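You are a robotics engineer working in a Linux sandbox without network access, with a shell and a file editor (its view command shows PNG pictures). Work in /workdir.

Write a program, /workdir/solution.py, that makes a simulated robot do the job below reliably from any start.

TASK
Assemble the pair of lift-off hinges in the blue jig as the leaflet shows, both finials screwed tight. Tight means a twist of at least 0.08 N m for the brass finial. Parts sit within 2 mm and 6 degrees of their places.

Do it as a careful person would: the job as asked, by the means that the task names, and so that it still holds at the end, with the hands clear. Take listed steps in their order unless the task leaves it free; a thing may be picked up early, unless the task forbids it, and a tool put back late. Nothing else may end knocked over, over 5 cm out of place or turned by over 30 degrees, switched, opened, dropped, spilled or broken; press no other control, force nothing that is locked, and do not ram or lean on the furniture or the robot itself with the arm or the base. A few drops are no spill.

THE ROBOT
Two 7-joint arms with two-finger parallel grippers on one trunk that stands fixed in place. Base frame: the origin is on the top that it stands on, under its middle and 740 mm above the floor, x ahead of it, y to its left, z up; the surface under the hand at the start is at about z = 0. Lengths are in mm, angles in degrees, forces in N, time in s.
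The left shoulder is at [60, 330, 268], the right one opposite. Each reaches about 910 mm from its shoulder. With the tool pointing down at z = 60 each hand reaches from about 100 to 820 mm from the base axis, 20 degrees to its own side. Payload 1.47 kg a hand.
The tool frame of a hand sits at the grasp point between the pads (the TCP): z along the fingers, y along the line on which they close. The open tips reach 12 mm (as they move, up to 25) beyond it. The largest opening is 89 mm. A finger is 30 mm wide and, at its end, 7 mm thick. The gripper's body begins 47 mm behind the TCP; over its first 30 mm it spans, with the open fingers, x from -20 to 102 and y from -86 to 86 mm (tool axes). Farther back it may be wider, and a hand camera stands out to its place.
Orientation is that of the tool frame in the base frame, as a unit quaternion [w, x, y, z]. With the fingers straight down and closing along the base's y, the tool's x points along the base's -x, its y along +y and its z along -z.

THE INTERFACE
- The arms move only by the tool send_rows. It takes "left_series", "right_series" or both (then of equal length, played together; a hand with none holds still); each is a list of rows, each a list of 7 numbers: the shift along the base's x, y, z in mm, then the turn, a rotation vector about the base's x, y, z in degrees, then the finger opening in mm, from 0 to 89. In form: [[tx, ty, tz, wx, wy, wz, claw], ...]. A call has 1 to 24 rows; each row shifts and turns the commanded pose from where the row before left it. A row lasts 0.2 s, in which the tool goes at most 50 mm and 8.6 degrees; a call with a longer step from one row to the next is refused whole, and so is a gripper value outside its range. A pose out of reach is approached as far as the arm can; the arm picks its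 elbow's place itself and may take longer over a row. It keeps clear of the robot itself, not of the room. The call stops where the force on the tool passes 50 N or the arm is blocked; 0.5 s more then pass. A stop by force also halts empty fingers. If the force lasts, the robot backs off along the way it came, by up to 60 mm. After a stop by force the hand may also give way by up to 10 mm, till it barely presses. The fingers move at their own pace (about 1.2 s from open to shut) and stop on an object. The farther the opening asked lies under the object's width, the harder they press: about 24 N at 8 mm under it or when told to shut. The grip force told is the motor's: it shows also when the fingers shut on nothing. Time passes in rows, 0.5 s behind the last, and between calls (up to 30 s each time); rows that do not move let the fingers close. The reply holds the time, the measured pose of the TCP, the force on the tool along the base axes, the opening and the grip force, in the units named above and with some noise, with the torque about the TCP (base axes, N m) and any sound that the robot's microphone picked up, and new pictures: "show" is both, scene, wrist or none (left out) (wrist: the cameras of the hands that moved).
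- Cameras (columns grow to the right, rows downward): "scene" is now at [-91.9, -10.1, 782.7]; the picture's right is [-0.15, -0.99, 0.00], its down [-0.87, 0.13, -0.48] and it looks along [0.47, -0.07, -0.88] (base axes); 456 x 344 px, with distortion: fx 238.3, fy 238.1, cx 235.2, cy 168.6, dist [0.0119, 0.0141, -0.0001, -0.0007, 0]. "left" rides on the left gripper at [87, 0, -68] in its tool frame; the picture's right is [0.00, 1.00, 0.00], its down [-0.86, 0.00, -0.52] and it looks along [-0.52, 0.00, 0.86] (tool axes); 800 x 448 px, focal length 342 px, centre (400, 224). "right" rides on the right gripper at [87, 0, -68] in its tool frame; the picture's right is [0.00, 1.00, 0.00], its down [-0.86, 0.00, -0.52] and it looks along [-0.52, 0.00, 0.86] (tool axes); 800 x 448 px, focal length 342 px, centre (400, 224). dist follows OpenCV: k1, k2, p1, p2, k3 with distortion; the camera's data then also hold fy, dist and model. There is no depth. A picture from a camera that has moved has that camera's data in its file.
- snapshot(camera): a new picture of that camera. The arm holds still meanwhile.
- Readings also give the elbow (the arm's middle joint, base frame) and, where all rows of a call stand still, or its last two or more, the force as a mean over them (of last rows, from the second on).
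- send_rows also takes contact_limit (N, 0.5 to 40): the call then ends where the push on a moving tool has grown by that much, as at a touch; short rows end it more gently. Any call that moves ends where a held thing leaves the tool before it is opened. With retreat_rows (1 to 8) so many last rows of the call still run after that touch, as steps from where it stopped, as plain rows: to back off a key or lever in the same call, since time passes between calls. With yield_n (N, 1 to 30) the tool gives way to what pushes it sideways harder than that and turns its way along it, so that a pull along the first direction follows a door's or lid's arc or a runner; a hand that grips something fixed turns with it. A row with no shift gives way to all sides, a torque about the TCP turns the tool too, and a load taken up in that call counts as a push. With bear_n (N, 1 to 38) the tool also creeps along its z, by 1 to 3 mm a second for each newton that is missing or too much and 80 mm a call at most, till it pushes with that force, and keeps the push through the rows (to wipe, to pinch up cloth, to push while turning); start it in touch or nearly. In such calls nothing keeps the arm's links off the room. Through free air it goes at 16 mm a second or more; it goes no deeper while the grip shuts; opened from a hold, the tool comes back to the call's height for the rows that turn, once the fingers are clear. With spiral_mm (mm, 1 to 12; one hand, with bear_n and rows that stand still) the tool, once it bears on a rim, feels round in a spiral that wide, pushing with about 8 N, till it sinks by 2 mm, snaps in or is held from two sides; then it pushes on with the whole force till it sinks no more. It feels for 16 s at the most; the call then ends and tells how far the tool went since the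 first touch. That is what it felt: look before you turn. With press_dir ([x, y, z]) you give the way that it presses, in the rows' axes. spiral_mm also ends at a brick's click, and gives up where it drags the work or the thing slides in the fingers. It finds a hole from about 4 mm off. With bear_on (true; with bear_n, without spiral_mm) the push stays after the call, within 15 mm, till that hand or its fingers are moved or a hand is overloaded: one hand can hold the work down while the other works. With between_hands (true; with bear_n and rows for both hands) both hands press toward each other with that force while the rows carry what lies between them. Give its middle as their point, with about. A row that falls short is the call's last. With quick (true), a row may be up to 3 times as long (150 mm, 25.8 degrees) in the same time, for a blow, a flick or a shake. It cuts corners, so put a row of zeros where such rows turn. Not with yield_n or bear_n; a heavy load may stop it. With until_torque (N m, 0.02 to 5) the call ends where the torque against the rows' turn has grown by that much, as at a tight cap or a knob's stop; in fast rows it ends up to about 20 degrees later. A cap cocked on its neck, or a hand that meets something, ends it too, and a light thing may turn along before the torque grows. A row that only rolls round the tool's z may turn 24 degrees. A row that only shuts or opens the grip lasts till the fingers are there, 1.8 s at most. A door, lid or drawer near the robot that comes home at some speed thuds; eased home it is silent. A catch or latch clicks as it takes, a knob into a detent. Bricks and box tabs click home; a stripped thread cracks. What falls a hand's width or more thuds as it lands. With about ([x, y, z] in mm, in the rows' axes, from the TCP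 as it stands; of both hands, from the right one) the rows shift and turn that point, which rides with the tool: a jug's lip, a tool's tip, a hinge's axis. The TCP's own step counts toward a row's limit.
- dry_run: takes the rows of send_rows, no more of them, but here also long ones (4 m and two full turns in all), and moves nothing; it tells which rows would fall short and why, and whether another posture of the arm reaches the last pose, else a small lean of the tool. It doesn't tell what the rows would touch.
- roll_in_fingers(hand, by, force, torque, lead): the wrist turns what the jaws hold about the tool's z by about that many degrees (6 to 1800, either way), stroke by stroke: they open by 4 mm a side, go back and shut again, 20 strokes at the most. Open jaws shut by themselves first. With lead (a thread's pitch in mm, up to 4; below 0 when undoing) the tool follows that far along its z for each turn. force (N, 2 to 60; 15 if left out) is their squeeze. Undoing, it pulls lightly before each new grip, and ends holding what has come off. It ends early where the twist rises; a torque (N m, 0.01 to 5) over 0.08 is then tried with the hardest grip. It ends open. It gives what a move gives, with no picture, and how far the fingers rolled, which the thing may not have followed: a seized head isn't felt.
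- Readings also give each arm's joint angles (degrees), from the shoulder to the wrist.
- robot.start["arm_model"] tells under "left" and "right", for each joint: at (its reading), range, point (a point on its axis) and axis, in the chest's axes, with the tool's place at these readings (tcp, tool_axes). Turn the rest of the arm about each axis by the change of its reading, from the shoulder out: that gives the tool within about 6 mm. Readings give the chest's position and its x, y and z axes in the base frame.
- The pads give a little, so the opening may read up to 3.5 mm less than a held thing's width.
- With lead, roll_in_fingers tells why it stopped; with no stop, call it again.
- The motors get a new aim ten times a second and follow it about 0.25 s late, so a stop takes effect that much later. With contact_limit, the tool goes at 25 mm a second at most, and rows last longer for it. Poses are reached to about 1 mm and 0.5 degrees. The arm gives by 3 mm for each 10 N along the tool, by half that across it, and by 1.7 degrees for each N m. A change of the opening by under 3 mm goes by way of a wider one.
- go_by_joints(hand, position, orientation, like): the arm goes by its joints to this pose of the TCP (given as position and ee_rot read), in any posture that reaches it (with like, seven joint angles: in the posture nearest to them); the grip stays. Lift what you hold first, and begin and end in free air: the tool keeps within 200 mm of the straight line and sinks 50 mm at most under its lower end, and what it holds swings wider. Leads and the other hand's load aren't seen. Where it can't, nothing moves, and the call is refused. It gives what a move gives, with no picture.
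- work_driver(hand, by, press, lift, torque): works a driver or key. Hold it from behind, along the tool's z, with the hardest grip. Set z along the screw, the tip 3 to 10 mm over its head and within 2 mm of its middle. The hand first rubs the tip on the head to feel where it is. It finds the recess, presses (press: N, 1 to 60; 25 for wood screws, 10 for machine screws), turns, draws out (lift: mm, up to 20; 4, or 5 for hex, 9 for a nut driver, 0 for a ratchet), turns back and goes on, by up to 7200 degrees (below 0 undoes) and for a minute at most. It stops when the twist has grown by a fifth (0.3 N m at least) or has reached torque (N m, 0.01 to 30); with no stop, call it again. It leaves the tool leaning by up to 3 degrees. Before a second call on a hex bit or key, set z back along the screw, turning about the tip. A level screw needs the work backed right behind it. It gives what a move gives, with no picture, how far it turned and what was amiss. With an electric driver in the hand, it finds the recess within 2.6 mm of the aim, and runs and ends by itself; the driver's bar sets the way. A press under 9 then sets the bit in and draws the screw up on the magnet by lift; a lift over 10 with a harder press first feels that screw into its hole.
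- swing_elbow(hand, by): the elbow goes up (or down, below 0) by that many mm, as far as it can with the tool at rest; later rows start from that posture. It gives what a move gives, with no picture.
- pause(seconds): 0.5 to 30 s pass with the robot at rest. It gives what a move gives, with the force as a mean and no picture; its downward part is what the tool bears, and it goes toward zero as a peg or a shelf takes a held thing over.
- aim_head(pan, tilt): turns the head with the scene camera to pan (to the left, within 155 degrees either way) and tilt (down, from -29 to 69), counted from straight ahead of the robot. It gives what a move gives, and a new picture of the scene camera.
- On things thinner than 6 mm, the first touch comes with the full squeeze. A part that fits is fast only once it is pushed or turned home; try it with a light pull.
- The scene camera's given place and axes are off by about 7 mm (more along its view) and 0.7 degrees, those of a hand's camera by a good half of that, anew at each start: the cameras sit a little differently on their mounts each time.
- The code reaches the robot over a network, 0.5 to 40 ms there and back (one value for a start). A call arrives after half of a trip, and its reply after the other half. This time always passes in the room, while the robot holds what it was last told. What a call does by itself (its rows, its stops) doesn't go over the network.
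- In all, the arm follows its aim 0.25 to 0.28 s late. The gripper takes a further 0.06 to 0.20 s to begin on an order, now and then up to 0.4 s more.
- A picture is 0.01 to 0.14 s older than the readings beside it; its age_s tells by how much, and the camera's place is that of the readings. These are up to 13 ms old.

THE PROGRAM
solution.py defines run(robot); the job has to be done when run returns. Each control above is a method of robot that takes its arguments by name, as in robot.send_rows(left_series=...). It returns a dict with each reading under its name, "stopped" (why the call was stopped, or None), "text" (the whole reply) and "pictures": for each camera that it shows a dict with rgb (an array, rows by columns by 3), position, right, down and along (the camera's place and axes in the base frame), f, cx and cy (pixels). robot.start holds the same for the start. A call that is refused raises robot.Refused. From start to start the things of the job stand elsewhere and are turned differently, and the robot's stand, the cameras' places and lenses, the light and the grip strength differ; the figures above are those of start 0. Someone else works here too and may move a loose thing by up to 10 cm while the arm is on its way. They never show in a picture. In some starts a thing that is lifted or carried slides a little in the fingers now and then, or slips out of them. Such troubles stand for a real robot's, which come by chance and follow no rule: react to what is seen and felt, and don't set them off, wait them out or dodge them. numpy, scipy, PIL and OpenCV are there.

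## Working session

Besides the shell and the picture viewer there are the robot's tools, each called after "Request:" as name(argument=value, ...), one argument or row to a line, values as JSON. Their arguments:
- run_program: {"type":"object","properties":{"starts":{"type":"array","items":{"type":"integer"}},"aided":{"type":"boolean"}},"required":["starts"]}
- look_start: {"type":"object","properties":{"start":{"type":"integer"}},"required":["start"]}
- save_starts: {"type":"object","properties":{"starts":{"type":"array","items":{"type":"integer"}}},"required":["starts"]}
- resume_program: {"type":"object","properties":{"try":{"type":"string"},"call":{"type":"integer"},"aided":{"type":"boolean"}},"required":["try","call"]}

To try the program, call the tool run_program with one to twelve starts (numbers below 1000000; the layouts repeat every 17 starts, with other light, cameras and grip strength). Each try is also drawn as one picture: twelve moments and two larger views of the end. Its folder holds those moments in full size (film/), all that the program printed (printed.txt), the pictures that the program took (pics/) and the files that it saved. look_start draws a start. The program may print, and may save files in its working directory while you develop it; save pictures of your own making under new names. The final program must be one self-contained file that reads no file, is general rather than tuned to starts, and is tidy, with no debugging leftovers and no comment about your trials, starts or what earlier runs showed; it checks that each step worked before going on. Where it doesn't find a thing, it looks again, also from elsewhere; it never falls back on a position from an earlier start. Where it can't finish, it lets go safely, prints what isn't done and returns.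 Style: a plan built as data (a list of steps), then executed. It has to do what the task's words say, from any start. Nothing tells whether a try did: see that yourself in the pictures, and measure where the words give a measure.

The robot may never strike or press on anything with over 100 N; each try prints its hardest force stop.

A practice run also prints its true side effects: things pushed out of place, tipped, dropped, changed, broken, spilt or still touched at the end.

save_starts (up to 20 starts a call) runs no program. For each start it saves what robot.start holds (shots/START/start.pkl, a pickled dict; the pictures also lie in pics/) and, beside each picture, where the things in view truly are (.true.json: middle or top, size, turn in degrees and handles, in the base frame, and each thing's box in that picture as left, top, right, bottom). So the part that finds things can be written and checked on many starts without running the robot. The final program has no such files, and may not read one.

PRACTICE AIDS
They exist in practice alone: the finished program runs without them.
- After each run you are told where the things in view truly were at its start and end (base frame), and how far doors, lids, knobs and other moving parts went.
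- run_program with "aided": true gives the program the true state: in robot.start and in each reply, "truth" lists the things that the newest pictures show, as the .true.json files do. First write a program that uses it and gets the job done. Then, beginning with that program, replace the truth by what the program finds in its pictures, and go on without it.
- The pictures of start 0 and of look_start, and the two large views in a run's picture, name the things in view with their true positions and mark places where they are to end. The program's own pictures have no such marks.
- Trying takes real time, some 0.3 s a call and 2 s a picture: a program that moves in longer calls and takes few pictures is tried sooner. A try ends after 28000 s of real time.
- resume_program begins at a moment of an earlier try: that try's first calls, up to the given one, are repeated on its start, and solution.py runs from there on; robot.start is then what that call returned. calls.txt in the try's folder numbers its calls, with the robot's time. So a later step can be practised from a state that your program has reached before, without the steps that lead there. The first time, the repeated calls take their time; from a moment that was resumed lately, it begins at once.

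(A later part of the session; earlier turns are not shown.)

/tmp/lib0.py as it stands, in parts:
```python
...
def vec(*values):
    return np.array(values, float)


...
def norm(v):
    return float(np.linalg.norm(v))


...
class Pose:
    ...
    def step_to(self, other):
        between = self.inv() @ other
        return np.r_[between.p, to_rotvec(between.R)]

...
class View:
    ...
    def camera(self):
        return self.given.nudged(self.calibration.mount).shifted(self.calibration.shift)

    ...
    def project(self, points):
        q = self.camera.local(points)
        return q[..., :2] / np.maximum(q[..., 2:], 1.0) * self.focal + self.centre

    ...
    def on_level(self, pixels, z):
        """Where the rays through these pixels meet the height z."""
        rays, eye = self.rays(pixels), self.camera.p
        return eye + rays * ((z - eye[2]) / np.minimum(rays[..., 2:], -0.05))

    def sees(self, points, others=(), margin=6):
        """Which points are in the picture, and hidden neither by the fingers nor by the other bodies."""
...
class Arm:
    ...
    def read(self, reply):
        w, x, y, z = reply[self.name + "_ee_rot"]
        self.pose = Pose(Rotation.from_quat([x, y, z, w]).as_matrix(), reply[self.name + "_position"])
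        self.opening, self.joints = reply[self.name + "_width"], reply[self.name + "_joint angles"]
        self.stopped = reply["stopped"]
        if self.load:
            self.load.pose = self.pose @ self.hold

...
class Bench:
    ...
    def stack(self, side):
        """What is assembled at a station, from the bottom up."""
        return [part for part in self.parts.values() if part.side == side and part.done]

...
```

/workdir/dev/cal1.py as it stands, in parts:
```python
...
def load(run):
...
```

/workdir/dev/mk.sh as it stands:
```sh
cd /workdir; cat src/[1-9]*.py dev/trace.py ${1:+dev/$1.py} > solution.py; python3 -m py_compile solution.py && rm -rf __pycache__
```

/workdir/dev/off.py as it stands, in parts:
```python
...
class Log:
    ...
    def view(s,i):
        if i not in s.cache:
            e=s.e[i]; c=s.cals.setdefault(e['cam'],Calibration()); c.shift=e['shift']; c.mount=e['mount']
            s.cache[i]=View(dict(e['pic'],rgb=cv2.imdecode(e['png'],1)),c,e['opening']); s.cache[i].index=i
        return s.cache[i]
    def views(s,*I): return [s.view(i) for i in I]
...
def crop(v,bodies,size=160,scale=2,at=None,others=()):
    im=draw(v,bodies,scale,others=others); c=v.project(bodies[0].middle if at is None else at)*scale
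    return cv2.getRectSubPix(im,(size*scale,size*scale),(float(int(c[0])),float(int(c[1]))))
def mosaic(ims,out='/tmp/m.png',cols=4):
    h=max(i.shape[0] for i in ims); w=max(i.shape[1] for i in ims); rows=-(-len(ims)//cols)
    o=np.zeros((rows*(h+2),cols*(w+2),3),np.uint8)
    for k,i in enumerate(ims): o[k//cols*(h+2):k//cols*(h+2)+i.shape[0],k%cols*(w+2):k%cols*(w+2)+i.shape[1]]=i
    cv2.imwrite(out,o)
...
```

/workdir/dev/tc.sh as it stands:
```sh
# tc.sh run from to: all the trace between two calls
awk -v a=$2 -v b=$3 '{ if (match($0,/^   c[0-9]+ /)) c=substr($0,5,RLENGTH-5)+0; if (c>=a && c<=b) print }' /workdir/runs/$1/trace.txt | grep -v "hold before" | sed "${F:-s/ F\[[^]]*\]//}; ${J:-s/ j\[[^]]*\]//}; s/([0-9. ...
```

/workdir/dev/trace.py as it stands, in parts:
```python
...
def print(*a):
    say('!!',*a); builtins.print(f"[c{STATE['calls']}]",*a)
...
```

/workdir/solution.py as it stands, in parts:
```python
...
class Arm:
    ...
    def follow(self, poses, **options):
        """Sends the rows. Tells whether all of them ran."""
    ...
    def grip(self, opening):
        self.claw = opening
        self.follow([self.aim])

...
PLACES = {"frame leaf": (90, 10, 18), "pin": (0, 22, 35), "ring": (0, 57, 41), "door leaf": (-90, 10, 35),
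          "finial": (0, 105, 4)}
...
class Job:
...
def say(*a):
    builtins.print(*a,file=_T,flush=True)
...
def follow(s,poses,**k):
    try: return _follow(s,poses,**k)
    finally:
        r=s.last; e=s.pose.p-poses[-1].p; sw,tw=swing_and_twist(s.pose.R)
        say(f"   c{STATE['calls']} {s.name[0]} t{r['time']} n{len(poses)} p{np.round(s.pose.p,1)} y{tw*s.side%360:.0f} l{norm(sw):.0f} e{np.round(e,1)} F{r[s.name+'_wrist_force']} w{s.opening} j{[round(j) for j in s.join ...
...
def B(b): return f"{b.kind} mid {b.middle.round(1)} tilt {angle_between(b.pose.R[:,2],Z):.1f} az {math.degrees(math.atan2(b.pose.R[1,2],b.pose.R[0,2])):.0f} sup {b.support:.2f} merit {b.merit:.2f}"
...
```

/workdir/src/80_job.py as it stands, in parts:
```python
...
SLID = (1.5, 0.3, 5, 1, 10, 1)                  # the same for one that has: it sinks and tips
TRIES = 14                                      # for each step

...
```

```bash
cd /workdir; grep -n "===\|!!\|@@@\|recognise\|hinge aside\|approach\|^- hand\|^- set\|clasp\|short" runs/034_start76/trace.txt | sed -n '/removing right frame/,$p' | sed 's/([0-9.]*s)//; s/  */ /g' | cut -c1-130 | grep -v "recognise True \(ring\|door\|finial\)" | head -80
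```

```text
249:@@@ removing right frame leaf
255: approach right use 0 cost 0.0 open 24 stroke None room 8.0 
261: clasp right use 0 cost 0.00 hold [29. 0. 96.5] r[ 0. -180. -0.]
270:@@@ left at frame leaf mid [ 163.4 -110.4 78.6] tilt 25.1 az -30 sup 0.00 merit 0.00
277: approach right use 0 cost 0.3 open 25 stroke None room 8.0 
283: clasp right use 0 cost 0.30 hold [12.1 0. 81.6] r[ -0. -168. 0.]
292: hinge aside [-0.2 0. 0. ] [0.52] 
296: hinge aside [-0.2 -0.1 -0. ] [0.53] 
304: short -0.9 off [-0.7 0.4 -0.9] 
308: hinge aside [-0.2 -0.1 0. ] [0.32] 
318: hinge aside [-0.2 -0.1 0. ] [0.27] 
325: recognise True pin mid [ 329.6 -135.8 57.2] tilt 0.0 az 33 
326:!! seat: the right pin is not in its place
327:=== seat ['right pin'] #1 c238 real 417
335: hinge aside [-0.2 -0.1 0. ] [0.26] 
342: recognise True pin mid [ 329.6 -136.1 56.1] tilt 0.2 az 53 
346: approach right use 0 cost 0.0 open 25 stroke None room 8.0 
349:!! seat: the right pin is not where it was
350:=== seat ['right pin'] #2 c251 real 438
404: hinge aside [-0.2 -0.1 0. ] [0.26] 
411: recognise True pin mid [ 329.5 -135.9 55.2] tilt 0.2 az 50 
415: approach right use 0 cost 0.0 open 25 stroke None room 8.0 
421: clasp right use 0 cost 0.00 hold [ 0. 0. 79.8] r[ 0. -180. 0.]
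430: hinge aside [-0.2 -0.1 0. ] [0.44] 
444: hinge aside [-0.2 -0.1 0. ] [0.45] 
452: short -1.2 off [-0.2 0.6 -1.2] 
456: hinge aside [-0.2 -0.1 0. ] [0.32] 
458:=== seat ['left ring'] #0 c336 real 550
464: approach left use 0 cost 0.0 open 33 stroke None room 2.9 
470: clasp left use 0 cost 0.00 hold [ 0. 0. 26.1] r[ -0. -180. 0.]
479: hinge aside [ 0. 0.3 -0. ] [0.76, 0.75] 
483: hinge aside [ 0. -0.2 -0. ] [0.76, 0.76] 
491: short -0.5 off [ 0.6 -0.6 -0.5] 
495: hinge aside [ 0.8 -0.5 -0. ] [0.79, 0.69] 
497:=== seat ['right ring'] #0 c361 real 575
504: approach right use 0 cost 0.3 open 33 stroke None room 3.2 
510: clasp right use 0 cost 0.30 hold [ 6.9 -0. 27.8] r[ 0. -168. -0.]
519: hinge aside [-0.2 -0. -0. ] [0.32, 0.0] 
530: hinge aside [-0.2 -0. 0. ] [0.26, 0.38] 
531:!! seat: the right frame leaf is no longer seen in its place
532:=== seat ['right frame leaf'] #1 c387 real 603
533:- set_down
547: hinge aside [0. 0. 0.] [] 
557: recognise True frame leaf mid [ 191.6 -151.4 7.4] tilt 89.5 az -40 
565: hinge aside [0. 0. 0.] [] 
572: recognise True pin mid [ 329.8 -137. 67.9] tilt 0.2 az 100 
576: approach right use 0 cost 0.0 open 25 stroke None room 8.0 
579:!! seat: the right pin is not where it was
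580:=== seat ['right frame leaf'] #2 c416 real 651
609: recognise False ring mid [ 179.5 -120.3 19.8] tilt 0.4 az 51 
631: recognise True frame leaf mid [ 189. -150.9 4.7] tilt 89.8 az -40 
635: approach right use 0 cost 0.0 open 25 stroke None room 8.0 
638:!! seat: the right pin is not where it was
639:=== seat ['right frame leaf'] #3 c471 real 709
650: recognise True frame leaf mid [ 189.1 -150.6 4.8] tilt 90.0 az -40 
654: approach right use 0 cost 0.0 open 25 stroke None room 8.0 
657:!! seat: the right pin is not where it was
658:=== seat ['right frame leaf'] #4 c486 real 727
669: recognise True frame leaf mid [ 188.8 -150.6 4.7] tilt 89.9 az -40 
673: approach right use 3 cost 0.9 open 25 stroke None room 8.0 
679: clasp right use 3 cost 0.89 hold [ 1.3 0.1 47.7] r[-126.4 -126.4 2.4]
682:- set_down
704: recognise True pin mid [242.3 41.5 3.9] tilt 90.0 az 51 
710: approach right use 1 cost 0.1 open 70 stroke None room 8.0 
717: clasp right use 1 cost 0.10 hold [25. 20.8 11.6] r[ 63.7 -72.7 -63.7]
720:- hand_over
724:!! seat: the right frame leaf has slipped out of the right hand
725:=== seat ['right frame leaf'] #5 c542 real 818
754: recognise False ring mid [ 179.5 -120.3 19.8] tilt 0.4 az 51 
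777: recognise True frame leaf mid [222.4 -46.5 4.8] tilt 90.2 az -169 
783: approach left use 1 cost 1.6 open 70 stroke None room 8.0 
790: clasp left use 1 cost 1.55 hold [-36.2 -20.8 3.6] r[62.8 55. 81.8]
793:- hand_over
794: dry: row 21: the arm would meet the other arm; short by 26.0 mm and 0.0 degrees; no clear posture reaches the last 
795: dry: row 15: the arm would meet the other arm; short by 30.0 mm and 0.0 degrees; no clear posture reaches the last 
796: dry: row 16: the arm would meet the other arm; short by 16.0 mm and 0.0 degrees; no clear posture reaches the last 
797: dry: row 13: the arm would meet the other arm; short by 15.0 mm and 0.0 degrees; no clear posture reaches the last 
798: dry: row 14: the arm would meet the other arm; short by 9.0 mm and 0.0 degrees; no clear posture reaches the last p
799: dry: row 16: the arm would meet the other arm; short by 30.0 mm and 0.0 degrees; no clear posture reaches the last 
800: dry: row 17: the arm would meet the other arm; short by 9.0 mm and 0.0 degrees; no clear posture reaches the last p
```

```bash
cd /workdir; sed -n '777,900p' runs/034_start76/trace.txt | sed 's/([0-9.]*s)//; s/  */ /g; s/F\[[^]]*\]//' | cut -c1-150 | awk '/dry:/{n++; if(n>4&&n%12)next} {print}' | head -60; sed -n '710,724p' runs/034_start76/trace.txt | sed 's/([0-9.]*s)//; s/  */ /g; s/F\[[^]]*\]//' | cut -c1-150
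```

```text
 recognise True frame leaf mid [222.4 -46.5 4.8] tilt 90.2 az -169 
- take
 c595 r t932.2 n2 p[206.1 -80.1 144.8] y30 l15 e[-0.7 -2.9 1.2]  w88.9 j[34, -34, 36, 159, 6, 52, -89] 
 c597 r t935.6 n14 p[ 280.1 -501.7 321.7] y90 l0 e[ 0.1 -1.5 1.7]  w88.9 j[2, -46, -26, 135, -18, 88, -107] 
 c599 l t936.7 n1 p[281.1 382. 322.3] y90 l0 e[1.1 2. 2.3]  w69.6 j[33, -59, -25, 140, -22, 96, -73] 
 c600 l t940.5 n16 p[239.4 -40.7 66.4] y11 l15 e[1.3 2.8 1. ]  w69.6 j[79, 10, -20, 135, 25, 44, -129] 
 approach left use 1 cost 1.6 open 70 stroke None room 8.0 
 c601 view 134
 judge [134] frame leaf mid [222.3 -46.8 4.8] tilt 90.2 az -169 sup 0.74 merit 0.73 moved [-0.1 -0.3 0. ]
 c602 l t942.4 n6 p[239.5 -41.3 40.4] y11 l15 e[1.5 2.5 2. ]  w69.6 j[82, 14, -22, 135, 30, 41, -134] 7 
 c603 l t943.5 n3 p[237.9 -43.3 26.7] y11 l15 e[-0.1 0.5 0.3]  w69.6 j[81, 16, -21, 135, 32, 40, -135] 7 
 c604 l t945.5 n7 p[238.2 -43.8 22.1] y11 l15 e[0.2 0. 5.7]  w69.6 j[81, 17, -21, 135, 32, 39, -136] 6 TOUCH 
 c605 l t946.2 n1 p[238. -43.8 23.5] y11 l15 e[-0.2 0. -0.3]  w69.6 j[81, 17, -21, 135, 32, 39, -136] 
 clasp left use 1 cost 1.55 hold [-36.2 -20.8 3.6] r[62.8 55. 81.8]
 c606 l t948.0 n1 p[238.2 -44.3 24.6] y11 l15 e[ 0. -0.5 0.8]  w57.5 j[81, 17, -21, 135, 32, 39, -136] 
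 c607 l t949.9 n7 p[237.7 -43.3 58.7] y11 l15 e[-0.5 0.5 -0.1]  w57.5 j[81, 11, -22, 135, 27, 43, -131] 20 
- hand_over
 dry: row 21: the arm would meet the other arm; short by 26.0 mm and 0.0 degrees; no clear posture reaches the last 
 dry: row 15: the arm would meet the other arm; short by 30.0 mm and 0.0 degrees; no clear posture reaches the last 
 dry: row 16: the arm would meet the other arm; short by 16.0 mm and 0.0 degrees; no clear posture reaches the last 
 dry: row 13: the arm would meet the other arm; short by 15.0 mm and 0.0 degrees; no clear posture reaches the last 
 dry: row 20: the arm would meet the other arm; short by 19.0 mm and 0.0 degrees; no clear posture reaches the last 
 dry: row 14: the arm would meet the other arm; short by 17.0 mm and 0.0 degrees; no clear posture reaches the last 
 dry: row 19: the arm would meet the other arm; short by 20.0 mm and 0.0 degrees; no clear posture reaches the last 
 dry: row 18: the arm would meet the other arm; short by 4.0 mm and 1.0 degrees; no clear posture reaches the last p
!! seat: no arm finds a way there
=== leave [] #0 c665 real 920
 c667 l t954.6 n1 p[237.9 -43. 154.1] y11 l15 e[ 0. 0. -0.1]  w77.2 j[80, -1, -22, 131, 16, 57, -121] 
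 lost: opening 0.0 of 57.5 stopped in row 4 (left hand): the held thing left the tool; the commanded pose is now the 
 c667 l t954.6 n4 p[237.9 -43. 154.1] y11 l15 e[-0.3 0.8 0.9]  w77.2 j[80, -1, -22, 131, 16, 57, -121] 
!! leave: the right frame leaf has slipped out of the left hand
=== leave [] #1 c667 real 921
 c668 l t955.5 n1 p[237.9 -43. 154. ] y11 l15 e[ 0. 0. -0.2]  w88.9 j[80, -1, -22, 131, 16, 57, -121] 
 c670 l t958.8 n14 p[279.1 381. 319.9] y90 l0 e[-0.9 1. -0.1]  w88.9 j[32, -60, -25, 140, -21, 96, -73] 
!! Not done: seat right frame leaf, seat right pin, seat right ring, seat left door leaf, seat right door leaf, screw left finial, screw right finial,
 approach right use 1 cost 0.1 open 70 stroke None room 8.0 
 c532 view 118
 judge [118] frame leaf mid [ 189.1 -150.6 4.7] tilt 89.9 az -40 sup 0.75 merit 0.74 moved [ 0.2 -0. 0. ]
 c533 r t842.8 n6 p[ 169.3 -135.3 36.4] y40 l0 e[-0.7 -0.9 -0.7]  w69.9 j[36, -27, 36, 177, 32, 30, -100] 7 
 c534 r t843.9 n3 p[ 170.5 -134.3 25. ] y40 l0 e[ 0.5 0.1 -0.1]  w69.9 j[35, -22, 37, 177, 32, 25, -100] 7 
 c535 r t845.8 n7 p[ 170.7 -134.4 18.9] y40 l0 e[0.7 0. 3.8]  w69.9 j[37, -19, 34, 177, 29, 22, -98] 6 TOUCH 
 c536 r t846.5 n1 p[ 170.4 -134.6 20.5] y40 l0 e[-0.3 -0.2 -0.1]  w69.9 j[38, -20, 34, 177, 29, 22, -98] 
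 clasp right use 1 cost 0.10 hold [25. 20.8 11.6] r[ 63.7 -72.7 -63.7]
 c537 r t848.3 n1 p[ 170.6 -134.2 21.8] y40 l0 e[-0.1 0.2 1.2]  w57.6 j[38, -20, 34, 177, 29, 23, -98] 
 c538 r t850.2 n7 p[ 170.8 -134.8 56. ] y40 l0 e[ 0.1 -0.4 0.4]  w57.6 j[39, -33, 31, 176, 28, 36, -98] 20 
- hand_over
 c542 r t858.1 n1 p[265.9 -62.2 196.4] y182 l30 e[-0.1 0. -0.1]  w77.6 j[5, -35, 28, 154, 53, 64, 4] 
 lost: opening 0.0 of 57.6 stopped in row 24 (right hand): the held thing left the tool; the commanded pose is now th
 c542 r t858.1 n35 p[265.9 -62.2 196.4] y182 l30 e[-44.2 -34.4 -23.2]  w77.6 j[5, -35, 28, 154, 53, 64, 4] 
!! seat: the right frame leaf has slipped out of the right hand
```

```bash
cd /workdir; cat > dev/x4.py <<'E'

# ---- experiment: loads are dropped at random places on their way to the jig
import os
_rng=np.random.default_rng(int.from_bytes(os.urandom(4),'little'))
_todo={(kind,int(_rng.choice((1,-1)))) for kind in PLACES}; _carry=Job.carry_to_station; _go=Arm.go; _armed=[False]
def carry(s,arm):
    _armed[0]=(arm.load.kind,arm.load.side) in _todo; _todo.discard((arm.load.kind,arm.load.side))
    try: return _carry(s,arm)
    finally: _armed[0]=False
def go(s,poses):
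    if _armed[0] and s.load:
        _armed[0]=False; k=int(_rng.integers(2,len(poses)+1)); say('@@@ dropping',s.load.name,'at row',k,'of',len(poses))
        s.follow(poses[:max(k-3,1)]); s.claw=min(s.opening+16,89); s.follow(poses[max(k-3,1):k]); say('@@@ dropped',B(s.load)); s.grip(0)
    _go(s,poses)
Job.carry_to_station=carry; Arm.go=go
E
sh dev/mk.sh x4; sed -i 's/^TRIES = 14 /TRIES = 9 /' solution.py
```

```text
(no output)
```

Request:
run_program(
  starts=[72,77,78,79],
)

```text
start 72: the program ran to its end; ended at 712 s after 351 calls; force stops 0; side effects: none; picture: runs/035_start72/film.png
truly, at the start (base frame, mm): frame leaf middle [350.0, 319.0, 58.0], turned 90.0 degrees; door leaf middle [186.0, 260.0, 5.0], turned 30.0 degrees; frame leaf middle [350.0, -159.0, 58.0], turned -90.0 degrees; door leaf middle [425.0, 4.0, 5.0], turned 168.0 degrees; brass finial middle [439.0, -239.0, 13.0], turned 81.0 degrees; leaflet middle [579.0, 33.0, 133.0], turned -91.0 degrees
truly, at the end (base frame, mm): frame leaf middle [420.0, 116.0, 5.0], turned -156.0 degrees; door leaf middle [179.0, 55.0, 5.0], turned 30.0 degrees; frame leaf middle [350.0, -159.0, 58.0], turned -90.0 degrees; door leaf middle [425.0, 4.0, 5.0], turned 168.0 degrees; brass finial middle [200.0, 182.0, 13.0], turned -95.0 degrees; grooved roller middle [310.0, 610.0, 9.0], turned -90.0 degrees; grooved roller middle [242.0, 645.0, 9.0], turned -90.0 degrees; grooved roller middle [310.0, 680.0, 9.0], turned -90.0 degrees; black bridge plate middle [400.0, 670.0, 21.0], turned -90.0 degrees; guide pillar middle [185.0, -620.0, 54.0], turned -90.0 degrees; grooved roller middle [242.0, 715.0, 9.0], turned -90.0 degrees; grooved roller middle [310.0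, 750.0, 9.0], turned -90.0 degrees; hole punch middle [135.0, -620.0, 29.0], turned -90.0 degrees; guide pillar middle [185.0, -680.0, 54.0], turned -90.0 degrees; black thumb screw middle [83.0, -635.0, 28.0], turned -90.0 degrees; hole punch middle [135.0, -670.0, 29.0], turned -90.0 degrees
[c90] seat: the left frame leaf has slipped out of the left hand
[c105] seat: the left frame leaf is not where it was
[c163] seat: the left frame leaf is not where it was
[c179] seat: the left frame leaf is not where it was
[c195] seat: the left frame leaf is not where it was
[c254] seat: the left frame leaf is not where it was
[c270] seat: the left frame leaf is not where it was
[c285] seat: the left arm fell short of its aim
[c347] seat: the left frame leaf is not where it was
[c351] Not done: seat left frame leaf, seat right frame leaf, seat left pin, seat right pin, seat left ring, seat right ring, seat left door leaf, seat right door leaf, screw left finial, screw right finial, check left finial, check right finial
calls 351 pictures 86 real 887 cpu 469

start 77: the program ran to its end; ended at 2319 s after 1521 calls; force stops 0; side effects: none; picture: runs/035_start77/film.png
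truly, at the start (base frame, mm): frame leaf middle [350.0, 219.0, 58.0], turned 90.0 degrees; door leaf middle [269.0, 81.0, 9.0], turned 24.0 degrees; frame leaf middle [350.0, -259.0, 58.0], turned -90.0 degrees; door leaf middle [393.0, -59.0, 9.0], turned 45.0 degrees; brass finial middle [339.0, -417.0, 13.0], turned 50.0 degrees; leaflet middle [595.0, -96.0, 133.0], turned -91.0 degrees
truly, at the end (base frame, mm): frame leaf middle [335.0, 160.0, 55.0], turned 92.0 degrees; steel pivot pin middle [245.0, 175.0, 46.0], turned -90.0 degrees; brass bearing ring middle [240.0, 223.0, 27.0], turned -90.0 degrees; door leaf middle [181.0, -95.0, 5.0], turned -36.0 degrees; frame leaf middle [350.0, -259.0, 58.0], turned -90.0 degrees; door leaf middle [480.0, -421.0, 5.0], turned 15.0 degrees; brass finial middle [339.0, -417.0, 13.0], turned 50.0 degrees; grooved roller middle [310.0, 510.0, 9.0], turned -90.0 degrees; grooved roller middle [242.0, 545.0, 9.0], turned -90.0 degrees; grooved roller middle [310.0, 580.0, 9.0], turned -90.0 degrees; black bridge plate middle [400.0, 570.0, 21.0], turned -90.0 degrees; grooved roller middle [242.0, 615.0, 9.0], turned -90.0 degrees; guide pillar middle [185.0, -720.0, 54.0], turned -90.0 degrees; grooved roller middle [310.0, 650.0, 9.0], turned -90.0 degrees; hole punch middle [135.0, -720.0, 29.0], turned -90.0 degrees; guide pillar middle [185.0, -780.0, 54.0], turned -90.0 degrees
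[c122] seat: the left frame leaf has slipped out of the left hand
[c142] seat: the fingers did not shut on the left frame leaf as they should
[c391] seat: the left frame leaf is nowhere to be seen
[c597] seat: the left frame leaf is nowhere to be seen
[c613] seat: the left frame leaf is not where it was
[c856] seat: the left frame leaf is nowhere to be seen
[c1062] seat: the left frame leaf is nowhere to be seen
[c1265] seat: the left frame leaf is nowhere to be seen
[c1519] seat: the left frame leaf is nowhere to be seen
[c1521] Not done: seat left frame leaf, seat right frame leaf, seat left pin, seat right pin, seat left ring, seat right ring, seat left door leaf, seat right door leaf, screw left finial, screw right finial, check left finial, check right finial
calls 1521 pictures 415 real 1690 cpu 379

start 78: the program ran to its end; ended at 1901 s after 1128 calls; force stops 0; side effects: none; picture: runs/035_start78/film.png
truly, at the start (base frame, mm): frame leaf middle [300.0, 269.0, 58.0], turned 90.0 degrees; door leaf middle [109.0, 138.0, 5.0], turned -6.0 degrees; frame leaf middle [300.0, -209.0, 58.0], turned -90.0 degrees; door leaf middle [216.0, 15.0, 5.0], turned 170.0 degrees; brass finial middle [305.0, -359.0, 8.0], turned 52.0 degrees; leaflet middle [536.0, 94.0, 133.0], turned -90.0 degrees; grooved roller middle [260.0, 560.0, 9.0], turned -90.0 degrees
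truly, at the end (base frame, mm): frame leaf middle [280.0, 117.0, 60.0], turned 90.0 degrees; brass bearing ring middle [280.0, 97.0, 60.0], turned 80.0 degrees; door leaf middle [280.0, 81.0, 60.0], turned -89.0 degrees; frame leaf middle [280.0, -57.0, 60.0], turned -90.0 degrees; brass bearing ring middle [280.0, -36.0, 60.0], turned 5.0 degrees; door leaf middle [280.0, -21.0, 60.0], turned 91.0 degrees; brass finial middle [280.0, 97.0, 118.0], turned -140.0 degrees; brass finial middle [280.0, -37.0, 118.0], turned -173.0 degrees; grooved roller middle [260.0, 560.0, 9.0], turned -90.0 degrees; black bridge plate middle [350.0, 620.0, 21.0], turned -90.0 degrees; grooved roller middle [192.0, 595.0, 9.0], turned -90.0 degrees; grooved roller middle [260.0, 630.0, 9.0], turned -90.0 degrees; grooved roller middle [192.0, 665.0, 9.0], turned -90.0 degrees; grooved roller middle [260.0, 700.0, 9.0], turned -90.0 degrees; guide pillar middle [135.0, -670.0, 54.0], turned -90.0 degrees; hole punch middle [85.0, -670.0, 29.0], turned -90.0 degrees
[c117] make_room: the fingers did not shut on the right door leaf as they should
[c201] seat: the right frame leaf has slipped out of the right hand
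[c252] seat: the left pin has slipped out of the left hand
[c298] seat: no arm finds a way there
[c300] seat: no arm finds a way there
[c300] seat: no arm finds a way there
[c529] seat: the left pin is nowhere to be seen
[c647] seat: the left ring has slipped out of the left hand
[c701] seat: the right ring does not enter
[c813] seat: the right door leaf has slipped out of the left hand
[c831] seat: the right door leaf is not where it was
[c967] screw: the left finial has slipped out of the right hand
calls 1128 pictures 240 real 1635 cpu 404

start 79: the program ran to its end; ended at 3005 s after 2009 calls; force stops 0; side effects: lift pin on the floor; picture: runs/035_start79/film.png
truly, at the start (base frame, mm): frame leaf middle [350.0, 69.0, 58.0], turned 90.0 degrees; door leaf middle [419.0, 8.0, 7.0], turned -156.0 degrees; frame leaf middle [350.0, -409.0, 58.0], turned -90.0 degrees; steel pivot pin middle [245.0, -365.0, 46.0], turned -90.0 degrees; brass bearing ring middle [249.0, -413.0, 27.0], turned -93.0 degrees; door leaf middle [81.0, -449.0, 5.0], turned 67.0 degrees; brass finial middle [164.0, 158.0, 13.0], turned 28.0 degrees; brass finial middle [249.0, -282.0, 13.0], turned 149.0 degrees; guide pillar middle [185.0, -870.0, 54.0], turned -90.0 degrees; hole punch middle [135.0, -870.0, 29.0], turned -90.0 degrees; black thumb screw middle [83.0, -885.0, 28.0], turned -90.0 degrees; guide pillar middle [185.0, -930.0, 54.0], turned -90.0 degrees; hole punch middle [135.0, -920.0, 29.0], turned -90.0 degrees; hole punch middle [135.0, -970.0, 29.0], turned -90.0 degrees; leaflet middle [573.0, -288.0, 133.0], turned -93.0 degrees
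truly, at the end (base frame, mm): frame leaf middle [330.0, -83.0, 60.0], turned 91.0 degrees; brass bearing ring middle [237.0, 104.0, 27.0], turned -96.0 degrees; door leaf middle [419.0, 8.0, 7.0], turned -156.0 degrees; frame leaf middle [330.0, -257.0, 60.0], turned -90.0 degrees; door leaf middle [81.0, -449.0, 5.0], turned 67.0 degrees; brass finial middle [164.0, 158.0, 13.0], turned 28.0 degrees; grooved roller middle [310.0, 360.0, 9.0], turned -90.0 degrees; grooved roller middle [242.0, 395.0, 9.0], turned -90.0 degrees; grooved roller middle [310.0, 430.0, 9.0], turned -90.0 degrees; black bridge plate middle [400.0, 420.0, 21.0], turned -90.0 degrees; grooved roller middle [242.0, 465.0, 9.0], turned -90.0 degrees; grooved roller middle [310.0, 500.0, 9.0], turned -90.0 degrees; brass thumb nut middle [225.0, 640.0, 9.0], turned -90.0 degrees; leaflet middle [573.0, -288.0, 133.0], turned -93.0 degrees
[c90] seat: the right frame leaf has slipped out of the right hand
[c114] seat: the right frame leaf has slipped out of the right hand
[c250] seat: the right pin has slipped out of the right hand
[c452] seat: the right pin is nowhere to be seen
[c698] seat: the right pin is nowhere to be seen
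[c897] seat: the right pin is nowhere to be seen
[c1098] seat: the right pin is nowhere to be seen
[c1357] seat: the right pin is nowhere to be seen
[c1557] seat: the right pin is nowhere to be seen
[c1765] seat: the right pin is nowhere to be seen
[c2009] seat: the right pin is nowhere to be seen
[c2009] Not done: seat right pin, seat left ring, seat right ring, seat left door leaf, seat right door leaf, screw left finial, screw right finial, check left finial, check right finial
calls 2009 pictures 556 real 2441 cpu 631
```

```bash
cd /workdir; cat > dev/ev.sh <<'E'
# ev.sh run from-pattern lines: the events
sed -n "/${2:-===}/,\$p" /workdir/runs/$1/trace.txt | grep -v "^   c[0-9]* \|dry:\|hold before\|^- take\|^- find" | grep -v "${X:-NEVERMATCH}" | sed 's/([0-9.]*s)//; s/  */ /g; s/\.0\([], ]\)/\1/g' | cut -c1-${W:-130} | head -${3:-40}
E
sh dev/ev.sh 035_start72 "@@@ dropping" 34
```

```text
@@@ dropping left frame leaf at row 7 of 9
@@@ dropped frame leaf mid [327.2 169.3 178.8] tilt 0.2 az -43 sup 0.00 merit 0.00
 lost: opening 0 of 2.7 
!! seat: the left frame leaf has slipped out of the left hand
=== seat ['left frame leaf'] #1 c90 real 212
 hinge aside [0. 0. 0.] [] 
 judge [21, 20, 19] frame leaf mid [327.4 168.7 10. ] tilt 0.2 az -25 sup 0.24 merit 0.06 moved [ 0.2 -0.4 -0. ]
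 judge [19, 21, 20] frame leaf mid [329.9 166.4 59.1] tilt 1.3 az -82 sup 0.16 merit 0.08 moved [-0.1 -0.9 -0.9]
 judge [19, 21, 20] frame leaf mid [330. 166.3 64.5] tilt 1 az -65 sup 0.15 merit 0.07 moved [-0. -0.9 0.4]
 judge [19, 21, 20] frame leaf mid [330.2 166.3 68.7] tilt 1.1 az -64 sup 0.17 merit 0.09 moved [ 0.1 -1. 0.7]
 judge [19, 21, 20] frame leaf mid [330.3 166.4 72.4] tilt 0.9 az -20 sup 0.19 merit 0.09 moved [ 0.3 -0.9 0.4]
 judge [19, 21, 20] frame leaf mid [329.6 165.8 73.8] tilt 1.3 az -105 sup 0.18 merit 0.09 moved [-0.4 -1.4 -2.2]
 spot [414. 113. 17.] [21, 20] frame leaf mid [420. 116.5 5.3] tilt 90.3 az 114 sup 0.64 merit 0.63
 recognise True frame leaf mid [420. 116.5 5.3] tilt 90.3 az 114 
 approach left use 1 cost 0.1 open 70 stroke None room 5.1 
 judge [22] frame leaf mid [420.6 116.5 5.3] tilt 90.3 az 114 sup 0.61 merit 0.31 moved [0.6 0. 0. ]
!! seat: the left frame leaf is not where it was
=== seat ['left frame leaf'] #2 c105 real 231
 judge [25, 28, 24, 23, 26] ring mid [241.8 336.2 26.3] tilt 0.1 az 138 sup 0.81 merit 0.76 moved [-0.1 -0.2 -0.6]
 spot [242. 337. 27.] [25, 28, 24, 23, 26] ring mid [241.9 336.2 26.9] tilt 0 az 167 sup 0.79 merit 0.75
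 recognise True ring mid [241.8 336.2 26.3] tilt 0.1 az 138 
 judge [31, 34, 30, 32, 29] ring mid [ 250.6 -186.7 26.3] tilt 0.1 az -150 sup 0.87 merit 0.80 moved [-0.1 -0. -0.6]
 spot [ 251. -186. 28.] [31, 34, 30, 32, 29] ring mid [ 250.8 -186.5 26.9] tilt 0 az -144 sup 0.83 merit 0.77
 recognise True ring mid [ 250.6 -186.7 26.3] tilt 0.1 az -150 
 judge [31, 33, 27, 32, 26] door leaf mid [179.3 55.1 5.7] tilt 90.2 az -60 sup 0.81 merit 0.80 moved [-0. 0. 0.1]
 spot [190. 51. 20.] [31, 33, 27, 32, 26] door leaf mid [179.3 55.1 5.7] tilt 90.3 az -60 sup 0.81 merit 0.80
 recognise True door leaf mid [179.3 55.1 5.7] tilt 90.2 az -60 
 judge [30, 24, 33, 27, 26] door leaf mid [425. 4.7 5.9] tilt 90.1 az 78 sup 0.76 merit 0.75 moved [0.2 0.1 0. ]
 spot [418. 18. 21.] [30, 24, 33, 27, 26] door leaf mid [425. 4.7 5.9] tilt 90.3 az 78 sup 0.75 merit 0.74
 recognise True door leaf mid [425. 4.7 5.9] tilt 90.1 az 78 
 judge [24, 25, 27, 28, 26] finial mid [200. 182.3 12.7] tilt 0.1 az 2 sup 0.69 merit 0.60 moved [-0.5 -0.3 -0.6]
 spot [200. 182. 13.] [24, 25, 27, 28, 26] finial mid [200.2 182.4 13.2] tilt 0 az 19 sup 0.67 merit 0.58
 recognise True finial mid [200. 182.3 12.7] tilt 0.1 az 2 
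 judge [31, 34, 30, 29, 27] finial mid [ 438.9 -238.4 13.2] tilt 0.2 az -178 sup 0.77 merit 0.73 moved [ 0.2 0. -0. ]
```

```bash
cd /workdir; X="spot.*merit 0.[012]\|judge.*merit 0.[012]" sh dev/ev.sh 035_start77 "@@@ dropping" 16;  sh dev/tc.sh 035_start77 130 142 | grep -v judge; cat > /tmp/t3.py <<'E'
import sys; sys.path.insert(0,'/workdir/dev')
from off import *
L=Log('035_start77'); mid=vec(335,160,55)
T=[i for i,e in enumerate(L.e) if 122<e['call']<170][:8]; print(T,[L.e[i]['call'] for i in T])
mosaic([crop(L.view(i),[],330,1,at=mid) for i in T])
E
python3 /tmp/t3.py
```

```text
@@@ dropping left frame leaf at row 8 of 9
@@@ dropped frame leaf mid [330.3 67.3 143.8] tilt 0.1 az -166 sup 0.00 merit 0.00
 lost: opening 0.2 of 2.5 
!! seat: the left frame leaf has slipped out of the left hand
=== seat ['left frame leaf'] #1 c122 real 256
 hinge aside [0. 0. 0.] [] 
 recognise True frame leaf mid [330.2 67.8 10.4] tilt 0.3 az 168 
 approach left use 0 cost 0 open 24 stroke None room 5.6 
 clasp left use 0 cost 0.00 hold [29. -0. 96.5] r[ -0. 180. -0.]
!! seat: the fingers did not shut on the left frame leaf as they should
=== seat ['left frame leaf'] #2 c142 real 276
 judge [29, 32, 28, 30, 27] ring mid [240.2 222.9 27.3] tilt 0.1 az 139 sup 0.81 merit 0.75 moved [0.3 0. 0.4]
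 spot [240. 223. 27.] [29, 32, 28, 30, 27] ring mid [240.1 223. 26.9] tilt 0 az 145 sup 0.81 merit 0.74
 recognise True ring mid [240.2 222.9 27.3] tilt 0.1 az 139 
 judge [35, 34, 38, 37, 36] ring mid [ 239.2 -245. 27. ] tilt 0 az -146 sup 0.87 merit 0.80 moved [0.2 0.1 0.1]
 spot [ 237. -244. 22.] [35, 34, 38, 37, 36] ring mid [ 239.1 -245. 26.9] tilt 0 az -157 sup 0.87 merit 0.80
c131 l n18 p[329.6 69.5 99.4] y270 l15 e[-0.7 0.9 -0.6] w88.7 
c132 view 25
hinge aside [0. 0. 0.] [] 
recognise True frame leaf mid [330.2 67.8 10.4] tilt 0.3 az 168 
- take
c134 l n1 p[329.8 69.5 99.6] y270 l15 e[-0.5 0.9 -0.4] w24.2 
c136 l n28 p[330.3 75.9 102.7] y90 l0 e[0.5 0. 0.8] w24.2 
approach left use 0 cost 0.0 open 24 stroke None room 5.6 
c137 view 26
c138 l n6 p[330.1 78.6 75.4] y90 l0 e[0.5 0.1 0.5] w24.2 7 
c139 l n3 p[330.1 78.7 63.3] y90 l0 e[0.4 0.2 0.4] w24.2 7 
c140 l n5 p[330.3 78.7 57.5] y90 l0 e[0.6 0.2 0.6] w24.2 6 
clasp left use 0 cost 0.00 hold [29. -0. 96.5] r[ -0. 180. -0.]
c141 l n1 p[330.3 78.7 57.5] y90 l0 e[0.6 0.2 0.6] w0.0 
c142 l n1 p[330.3 78.7 57.4] y90 l0 e[0.6 0.2 0.5] w23.8 
!! seat: the fingers did not shut on the left frame leaf as they should
=== seat ['left frame leaf'] #2 c142 real 276
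[23, 24, 25, 26, 27, 28, 29, 30] [126, 129, 132, 137, 147, 150, 153, 156]
```

View /tmp/m.png

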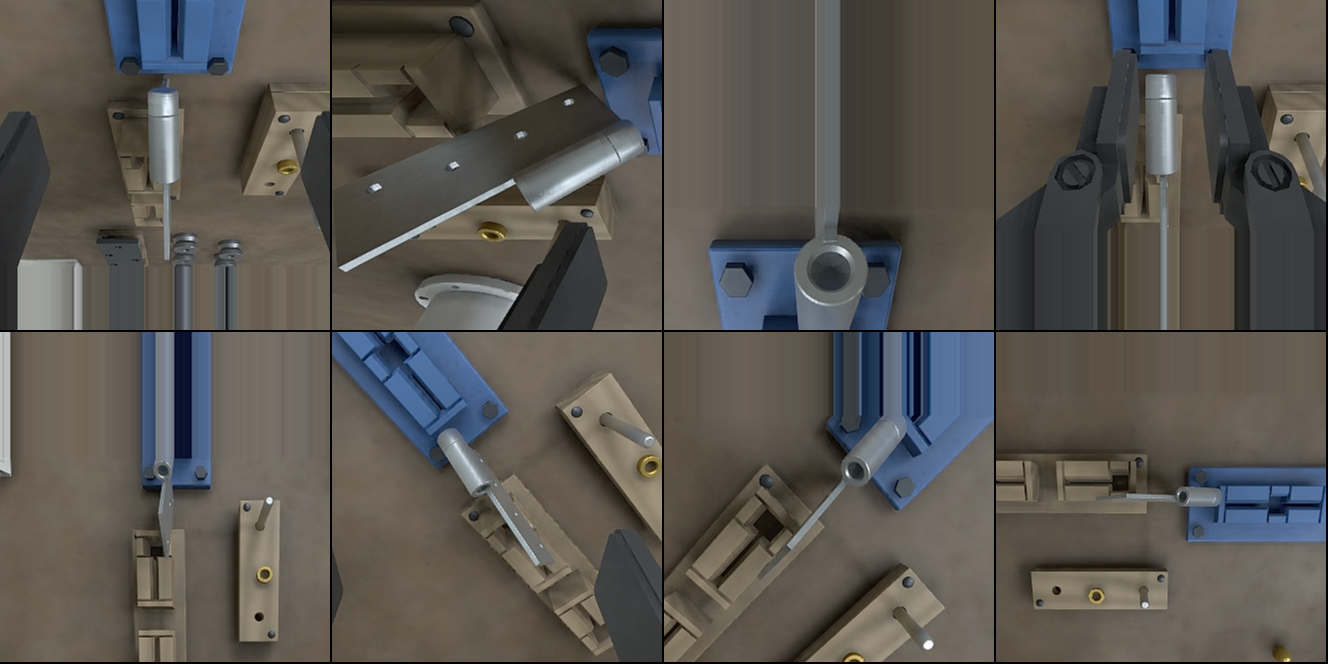

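```bash
cd /workdir; cat > /tmp/t6.py <<'E'
import re,glob
for f in sorted(glob.glob('/workdir/runs/0[23]*/trace.txt')):
    run=f.split('/')[-2]
    if not '027'<=run[:3]<='034': continue
    L=open(f).read().split('\n'); n=0
    for i,l in enumerate(L):
        if l.startswith('  clasp'): c=i; n+=1
        if l.startswith('!!') and 'slipped' in l:
            def pt(x):
                m=re.search(r' t([\d.]+) n\d+ p\[(.*?)\]',x); return m and (float(m[1]),[float(v) for v in m[2].split()])
            a=pt(L[c+1]); b=next(pt(x) for x in L[i::-1] if pt(x)); mv=[x for x in L[c:i] if pt(x)]
            nx=next((x for x in L[i:] if x.startswith('  recognise True') and l.split(' has ')[0].split()[-1] in x),'')
            m=re.search(r'mid \[(.*?)\] tilt ([\d.]+)',nx)
            if a: print(run[:3]+'_'+run[9:],l.split(' has ')[0].split('the ')[-1].split(' ',1)[1],'use',L[c].split()[3],f'clasp#{n} dt {b[0]-a[0]:.0f} dz {b[1][2]-a[1][2]:.0f} dxy {((b[1][0]-a[1][0])**2+(b[1][1]-a[1][1])**2)**.5:.0f}', '->',m and f"z{float(m[1].split()[2]):.0f} t{float(m[2]):.0f}")
E
python3 /tmp/t6.py | sort -k2,2 -s | column -c 200
```

```text
bash: column: command not found
```

```bash
cd /workdir; X="spot.*merit 0.[0123]\|judge.*merit 0.[0123]\|ring mid\|leaf mid\|finial mid" sh dev/ev.sh 035_start78 "@@@ dropping left pin" 36
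```

```text
@@@ dropping left pin at row 7 of 18
@@@ dropped pin mid [223.7 185.5 164.3] tilt 2.9 az 145 sup 0.00 merit 0.00
 lost: opening 0.1 of 7.9 
!! seat: the left pin has slipped out of the left hand
=== seat ['left pin'] #1 c252 real 389
 spot [211. 91. 15.] [49, 47] pin mid [216.1 95.7 5. ] tilt 90.6 az -88 sup 0.72 merit 0.71
 recognise True pin mid [216.1 95.7 5. ] tilt 90.6 az -88 
 approach left use 1 cost 1.8 open 25 stroke None room 6 
 judge [50] pin mid [215.6 93.5 5. ] tilt 90.6 az -88 sup 0.72 merit 0.69 moved [-0.4 -2.2 0. ]
 clasp left use 1 cost 1.78 hold [21.8 0. 19.4] r[-58.1 -58.1 75.7]
- hand_over
 hold after [20.4 0.2 19.6] r[-57.6 -58.8 76.1] [51, 52] sup 0.78 mid [347.8 -2.5 224.9] tilt 45 
 hold after [21.3 0.1 19.2] r[-57.6 -58.4 76.1] [53, 54, 52] sup 0.79 mid [348.2 -2.2 224.2] tilt 45.2 
 clasp right use 0 cost 0.00 hold [-0. 0. 79.8] r[ 68.9 166.3 0. ]
 hold after [-2. -0.2 81.4] r[ 68.7 165.8 0.4] [55, 56] sup 0.62 mid [349.1 -3.6 222.4] tilt 44.5 
- carry_to_station
!! seat: no arm finds a way there
=== seat ['left pin'] #2 c298 real 439
- carry_to_station
!! seat: no arm finds a way there
=== seat ['left pin'] #3 c300 real 442
- carry_to_station
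!! seat: no arm finds a way there
=== seat ['left pin'] #4 c300 real 442
- set_down
 recognise False pin mid [157.1 7.2 34.9] tilt 0.1 az -2 
 recognise False pin mid [157.1 7.2 34.9] tilt 0.1 az -2 
 spot [167. 17. 30.] [73] pin mid [163.7 12.3 37.1] tilt 0 az -24 sup 0.48 merit 0.43
 spot [ -4. -306. 47.] [74, 72] pin mid [ 4.1 -300.4 55.3] tilt 119.8 az -148 sup 0.64 merit 0.58
 recognise True pin mid [ 4.1 -300.4 55.3] tilt 119.8 az -148 
 recognise False pin mid [ 4.1 -300.4 55.3] tilt 119.8 az -148 
 unwind right from [ -55. -332. 302.] [165.2, -65.2, 13.2, 147.1, 2.8, 108.9, -39.9]
 unwound c385 t582 [-12, -49.8, -3.7, 141.1, -2.7, 88.7, -104.4] None 
 recognise False pin mid [ 4.1 -300.4 55.3] tilt 119.8 az -148 
 recognise False pin mid [ 4.1 -300.4 55.3] tilt 119.8 az -148 
 recognise False pin mid [ 4.1 -300.4 55.3] tilt 119.8 az -148 
```

```bash
cd /workdir; python3 /tmp/t6.py | sort -k2,2 -s | paste - - | expand -t 75; sh dev/tc.sh 035_start78 291 304 | grep -v judge | head -20; grep -n "^   c29[0-9] r t" runs/035_start78/trace.txt | tail -2 | cut -c1-170
```

```text
027_10 door leaf use 1 clasp#13 dt 9 dz 181 dxy 152 -> z23 t102            027_13 door leaf use 3 clasp#1 dt 3 dz 29 dxy 1 -> z6 t90
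029_40 door leaf use 3 clasp#1 dt 6 dz 127 dxy 43 -> z9 t90                030_60 door leaf use 1 clasp#1 dt 7 dz 129 dxy 154 -> z5 t90
030_60 door leaf use 3 clasp#2 dt 9 dz 78 dxy 228 -> z6 t90                030_60 door leaf use 1 clasp#11 dt 4 dz 32 dxy 0 -> z6 t90
030_61 door leaf use 1 clasp#13 dt 7 dz 161 dxy 91 -> z11 t82              030_61 door leaf use 3 clasp#14 dt 10 dz 10 dxy 193 -> z5 t90
030_61 door leaf use 1 clasp#15 dt 8 dz 198 dxy 194 -> z6 t90              030_66 door leaf use 1 clasp#9 dt 4 dz 7 dxy 5 -> z6 t90
030_67 door leaf use 1 clasp#1 dt 4 dz 35 dxy 0 -> z9 t90                  031_71 door leaf use 3 clasp#1 dt 10 dz 126 dxy 199 -> z126 t92
027_2 finial use 3 clasp#2 dt 4 dz 35 dxy 1 -> z22 t48                     027_2 finial use 0 clasp#17 dt 6 dz 142 dxy 171 -> z8 t90
028_35 finial use 0 clasp#2 dt 3 dz 35 dxy 1 -> z9 t90                     028_39 finial use 0 clasp#16 dt 7 dz 149 dxy 158 -> z8 t90
028_39 finial use 3 clasp#17 dt 6 dz 150 dxy 130 -> z8 t90                 028_39 finial use 2 clasp#19 dt 10 dz 24 dxy 60 -> z13 t0
029_58 finial use 2 clasp#1 dt 3 dz 35 dxy 1 -> z13 t0                     029_59 finial use 0 clasp#13 dt 5 dz 90 dxy 5 -> z13 t0
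029_59 finial use 0 clasp#21 dt 8 dz 150 dxy 339 -> z13 t0                 030_41 finial use 2 clasp#13 dt 8 dz 147 dxy 184 -> z8 t90
030_57 finial use 0 clasp#12 dt 6 dz 140 dxy 92 -> z23 t0                  030_58 finial use 0 clasp#14 dt 6 dz 149 dxy 91 -> z8 t90
030_67 finial use 0 clasp#15 dt 5 dz 135 dxy 94 -> z8 t90                  029_40 frame leaf use 0 clasp#2 dt 61 dz 40 dxy 158 -> z10 t90
029_53 frame leaf use 0 clasp#4 dt 4 dz 35 dxy 0 -> z58 t0                 030_64 frame leaf use 0 clasp#2 dt 4 dz 35 dxy 1 -> z58 t0
031_73 frame leaf use 0 clasp#1 dt 6 dz 50 dxy 156 -> z18 t84              031_76 frame leaf use 0 clasp#2 dt 3 dz 35 dxy 1 -> z58 t0
031_76 frame leaf use 0 clasp#3 dt 4 dz 36 dxy 1 -> z6 t90                 034_76 frame leaf use 1 clasp#12 dt 10 dz 175 dxy 119 -> z5 t90
034_76 frame leaf use 1 clasp#13 dt 7 dz 130 dxy 1 -> None                 029_35 pin use 0 clasp#7 dt 4 dz 75 dxy 0 -> z46 t0
031_71 pin use 0 clasp#4 dt 11 dz 42 dxy 155 -> z60 t0                     032_73 pin use 0 clasp#4 dt 3 dz 35 dxy 0 -> z101 t83
027_10 ring use 0 clasp#9 dt 7 dz 103 dxy 135 -> z3 t0                     029_41 ring use 0 clasp#7 dt 6 dz 104 dxy 203 -> z3 t0
031_71 ring use 0 clasp#6 dt 7 dz 131 dxy 154 -> z24 t144                  
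c291 l n1 p[369.7 24.1 225.5] y230 l60 e[-1. -0.6 -0.5] w21.3 
c292 l n5 p[403.4 64. 255.3] y230 l60 e[-0.7 -0.5 -0.8] w21.3 
c293 view 55
c294 view 56
hold after [-2. -0.2 81.4] r[ 68.7 165.8 0.4] [55, 56] sup 0.62 mid [349.1 -3.6 222.4] tilt 44.5 
c295 l n1 p[403.6 63.9 255.3] y230 l60 e[-0.5 -0.6 -0.8] w89.0 
c298 l n26 p[279.1 459.4 321.9] y90 l0 e[-0.9 -0.5 1.9] w89.0 
- carry_to_station
!! seat: no arm finds a way there
=== seat ['left pin'] #2 c298 real 439
c300 r n12 p[ 281.6 -398. 320.4] y90 l0 e[1.6 2.1 0.4] w8.1 
- carry_to_station
!! seat: no arm finds a way there
=== seat ['left pin'] #3 c300 real 442
- carry_to_station
!! seat: no arm finds a way there
=== seat ['left pin'] #4 c300 real 442
- set_down
dry: row 19: the arm would meet the other arm; short by 21.0 mm and 0.0 degrees; no clear posture reaches the last 
dry: row 16: the arm would meet the robot's body; short by 20.0 mm and 10.0 degrees; no clear posture reaches the l
368:   c290 r t452.1 n1 p[328.9 -25.5 254. ] y85 l45 e[ 0.  -0.9  0.3] F[-0.5, 0.6, 0.0] w8.1 j[43, -37, 11, 166, 27, 7, -66]  
```

```bash
cd /workdir; cat > /tmp/t7.py <<'E'
import sys; sys.path.insert(0,'/workdir/dev')
from off import *
def tones(v): return np.log(cv2.GaussianBlur(v.rgb.astype(np.float32),(0,0),1.0)+8)
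def change(v,e):
    pixels=np.stack(np.meshgrid(*map(np.arange,v.size)),-1)
    there=e.project(v.on_level(pixels,10)).astype(np.float32)
    before=cv2.remap(tones(e),there[...,0],there[...,1],cv2.INTER_LINEAR,borderMode=cv2.BORDER_REPLICATE)
    now=tones(v); now=now-np.median((now-before)[::4,::4],axis=(0,1)); k=np.ones((3,3))
    return np.maximum(now-cv2.dilate(before,k),cv2.erode(before,k)-now).max(axis=2)
ims=[]
for run,c0,mid in (('035_start77',143,vec(335,160,55)),('033_start76',205,vec(204,-19,50))):
    L=Log(run); S=L.views(*range(1,13)); n=0
    for i,e in enumerate(L.e):
        if not c0<e['call']<c0+70: continue
        v=L.view(i); ref=min(S,key=lambda s:norm(s.camera.step_to(v.camera))); d=ref.camera.step_to(v.camera)
        if norm(d)<25 and v.sees(mid[None],margin=50)[0] and n<6:
            n+=1; print(i,ref.index,d.round(1)); m=np.uint8(np.clip(change(v,ref)/0.3,0,1)*255); c=v.project(mid)
            ims+=[crop(v,[],260,1,at=mid),cv2.cvtColor(cv2.getRectSubPix(m,(260,260),tuple(map(float,c))),cv2.COLOR_GRAY2BGR)]
mosaic(ims,cols=6)
E
python3 /tmp/t7.py
```

```text
28 2 [20.3 10.1  3.7 -0.1 -0.1  0.2]
29 3 [-9.3 17.9  8.5 -0.4  0.2 -0.1]
30 4 [-21.   -2.   -0.9   0.2   0.2  -0.1]
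32 6 [-12.5 -17.7  -3.    0.    0.1   0.1]
37 11 [-14.6  15.1   5.6  -0.2   0.1   0. ]
43 2 [21.8 11.   1.1 -0.1  0.1  0. ]
44 4 [-6.2  5.1  1.9  0.1  0.3 -0.2]
45 5 [-5.7 -2.6 -1.8 -0.   0.2 -0.1]
50 10 [-6.2  2.9  1.5  0.1  0.3 -0.3]
51 11 [-2.7  6.9  2.5  0.2  0.1  0.2]
```

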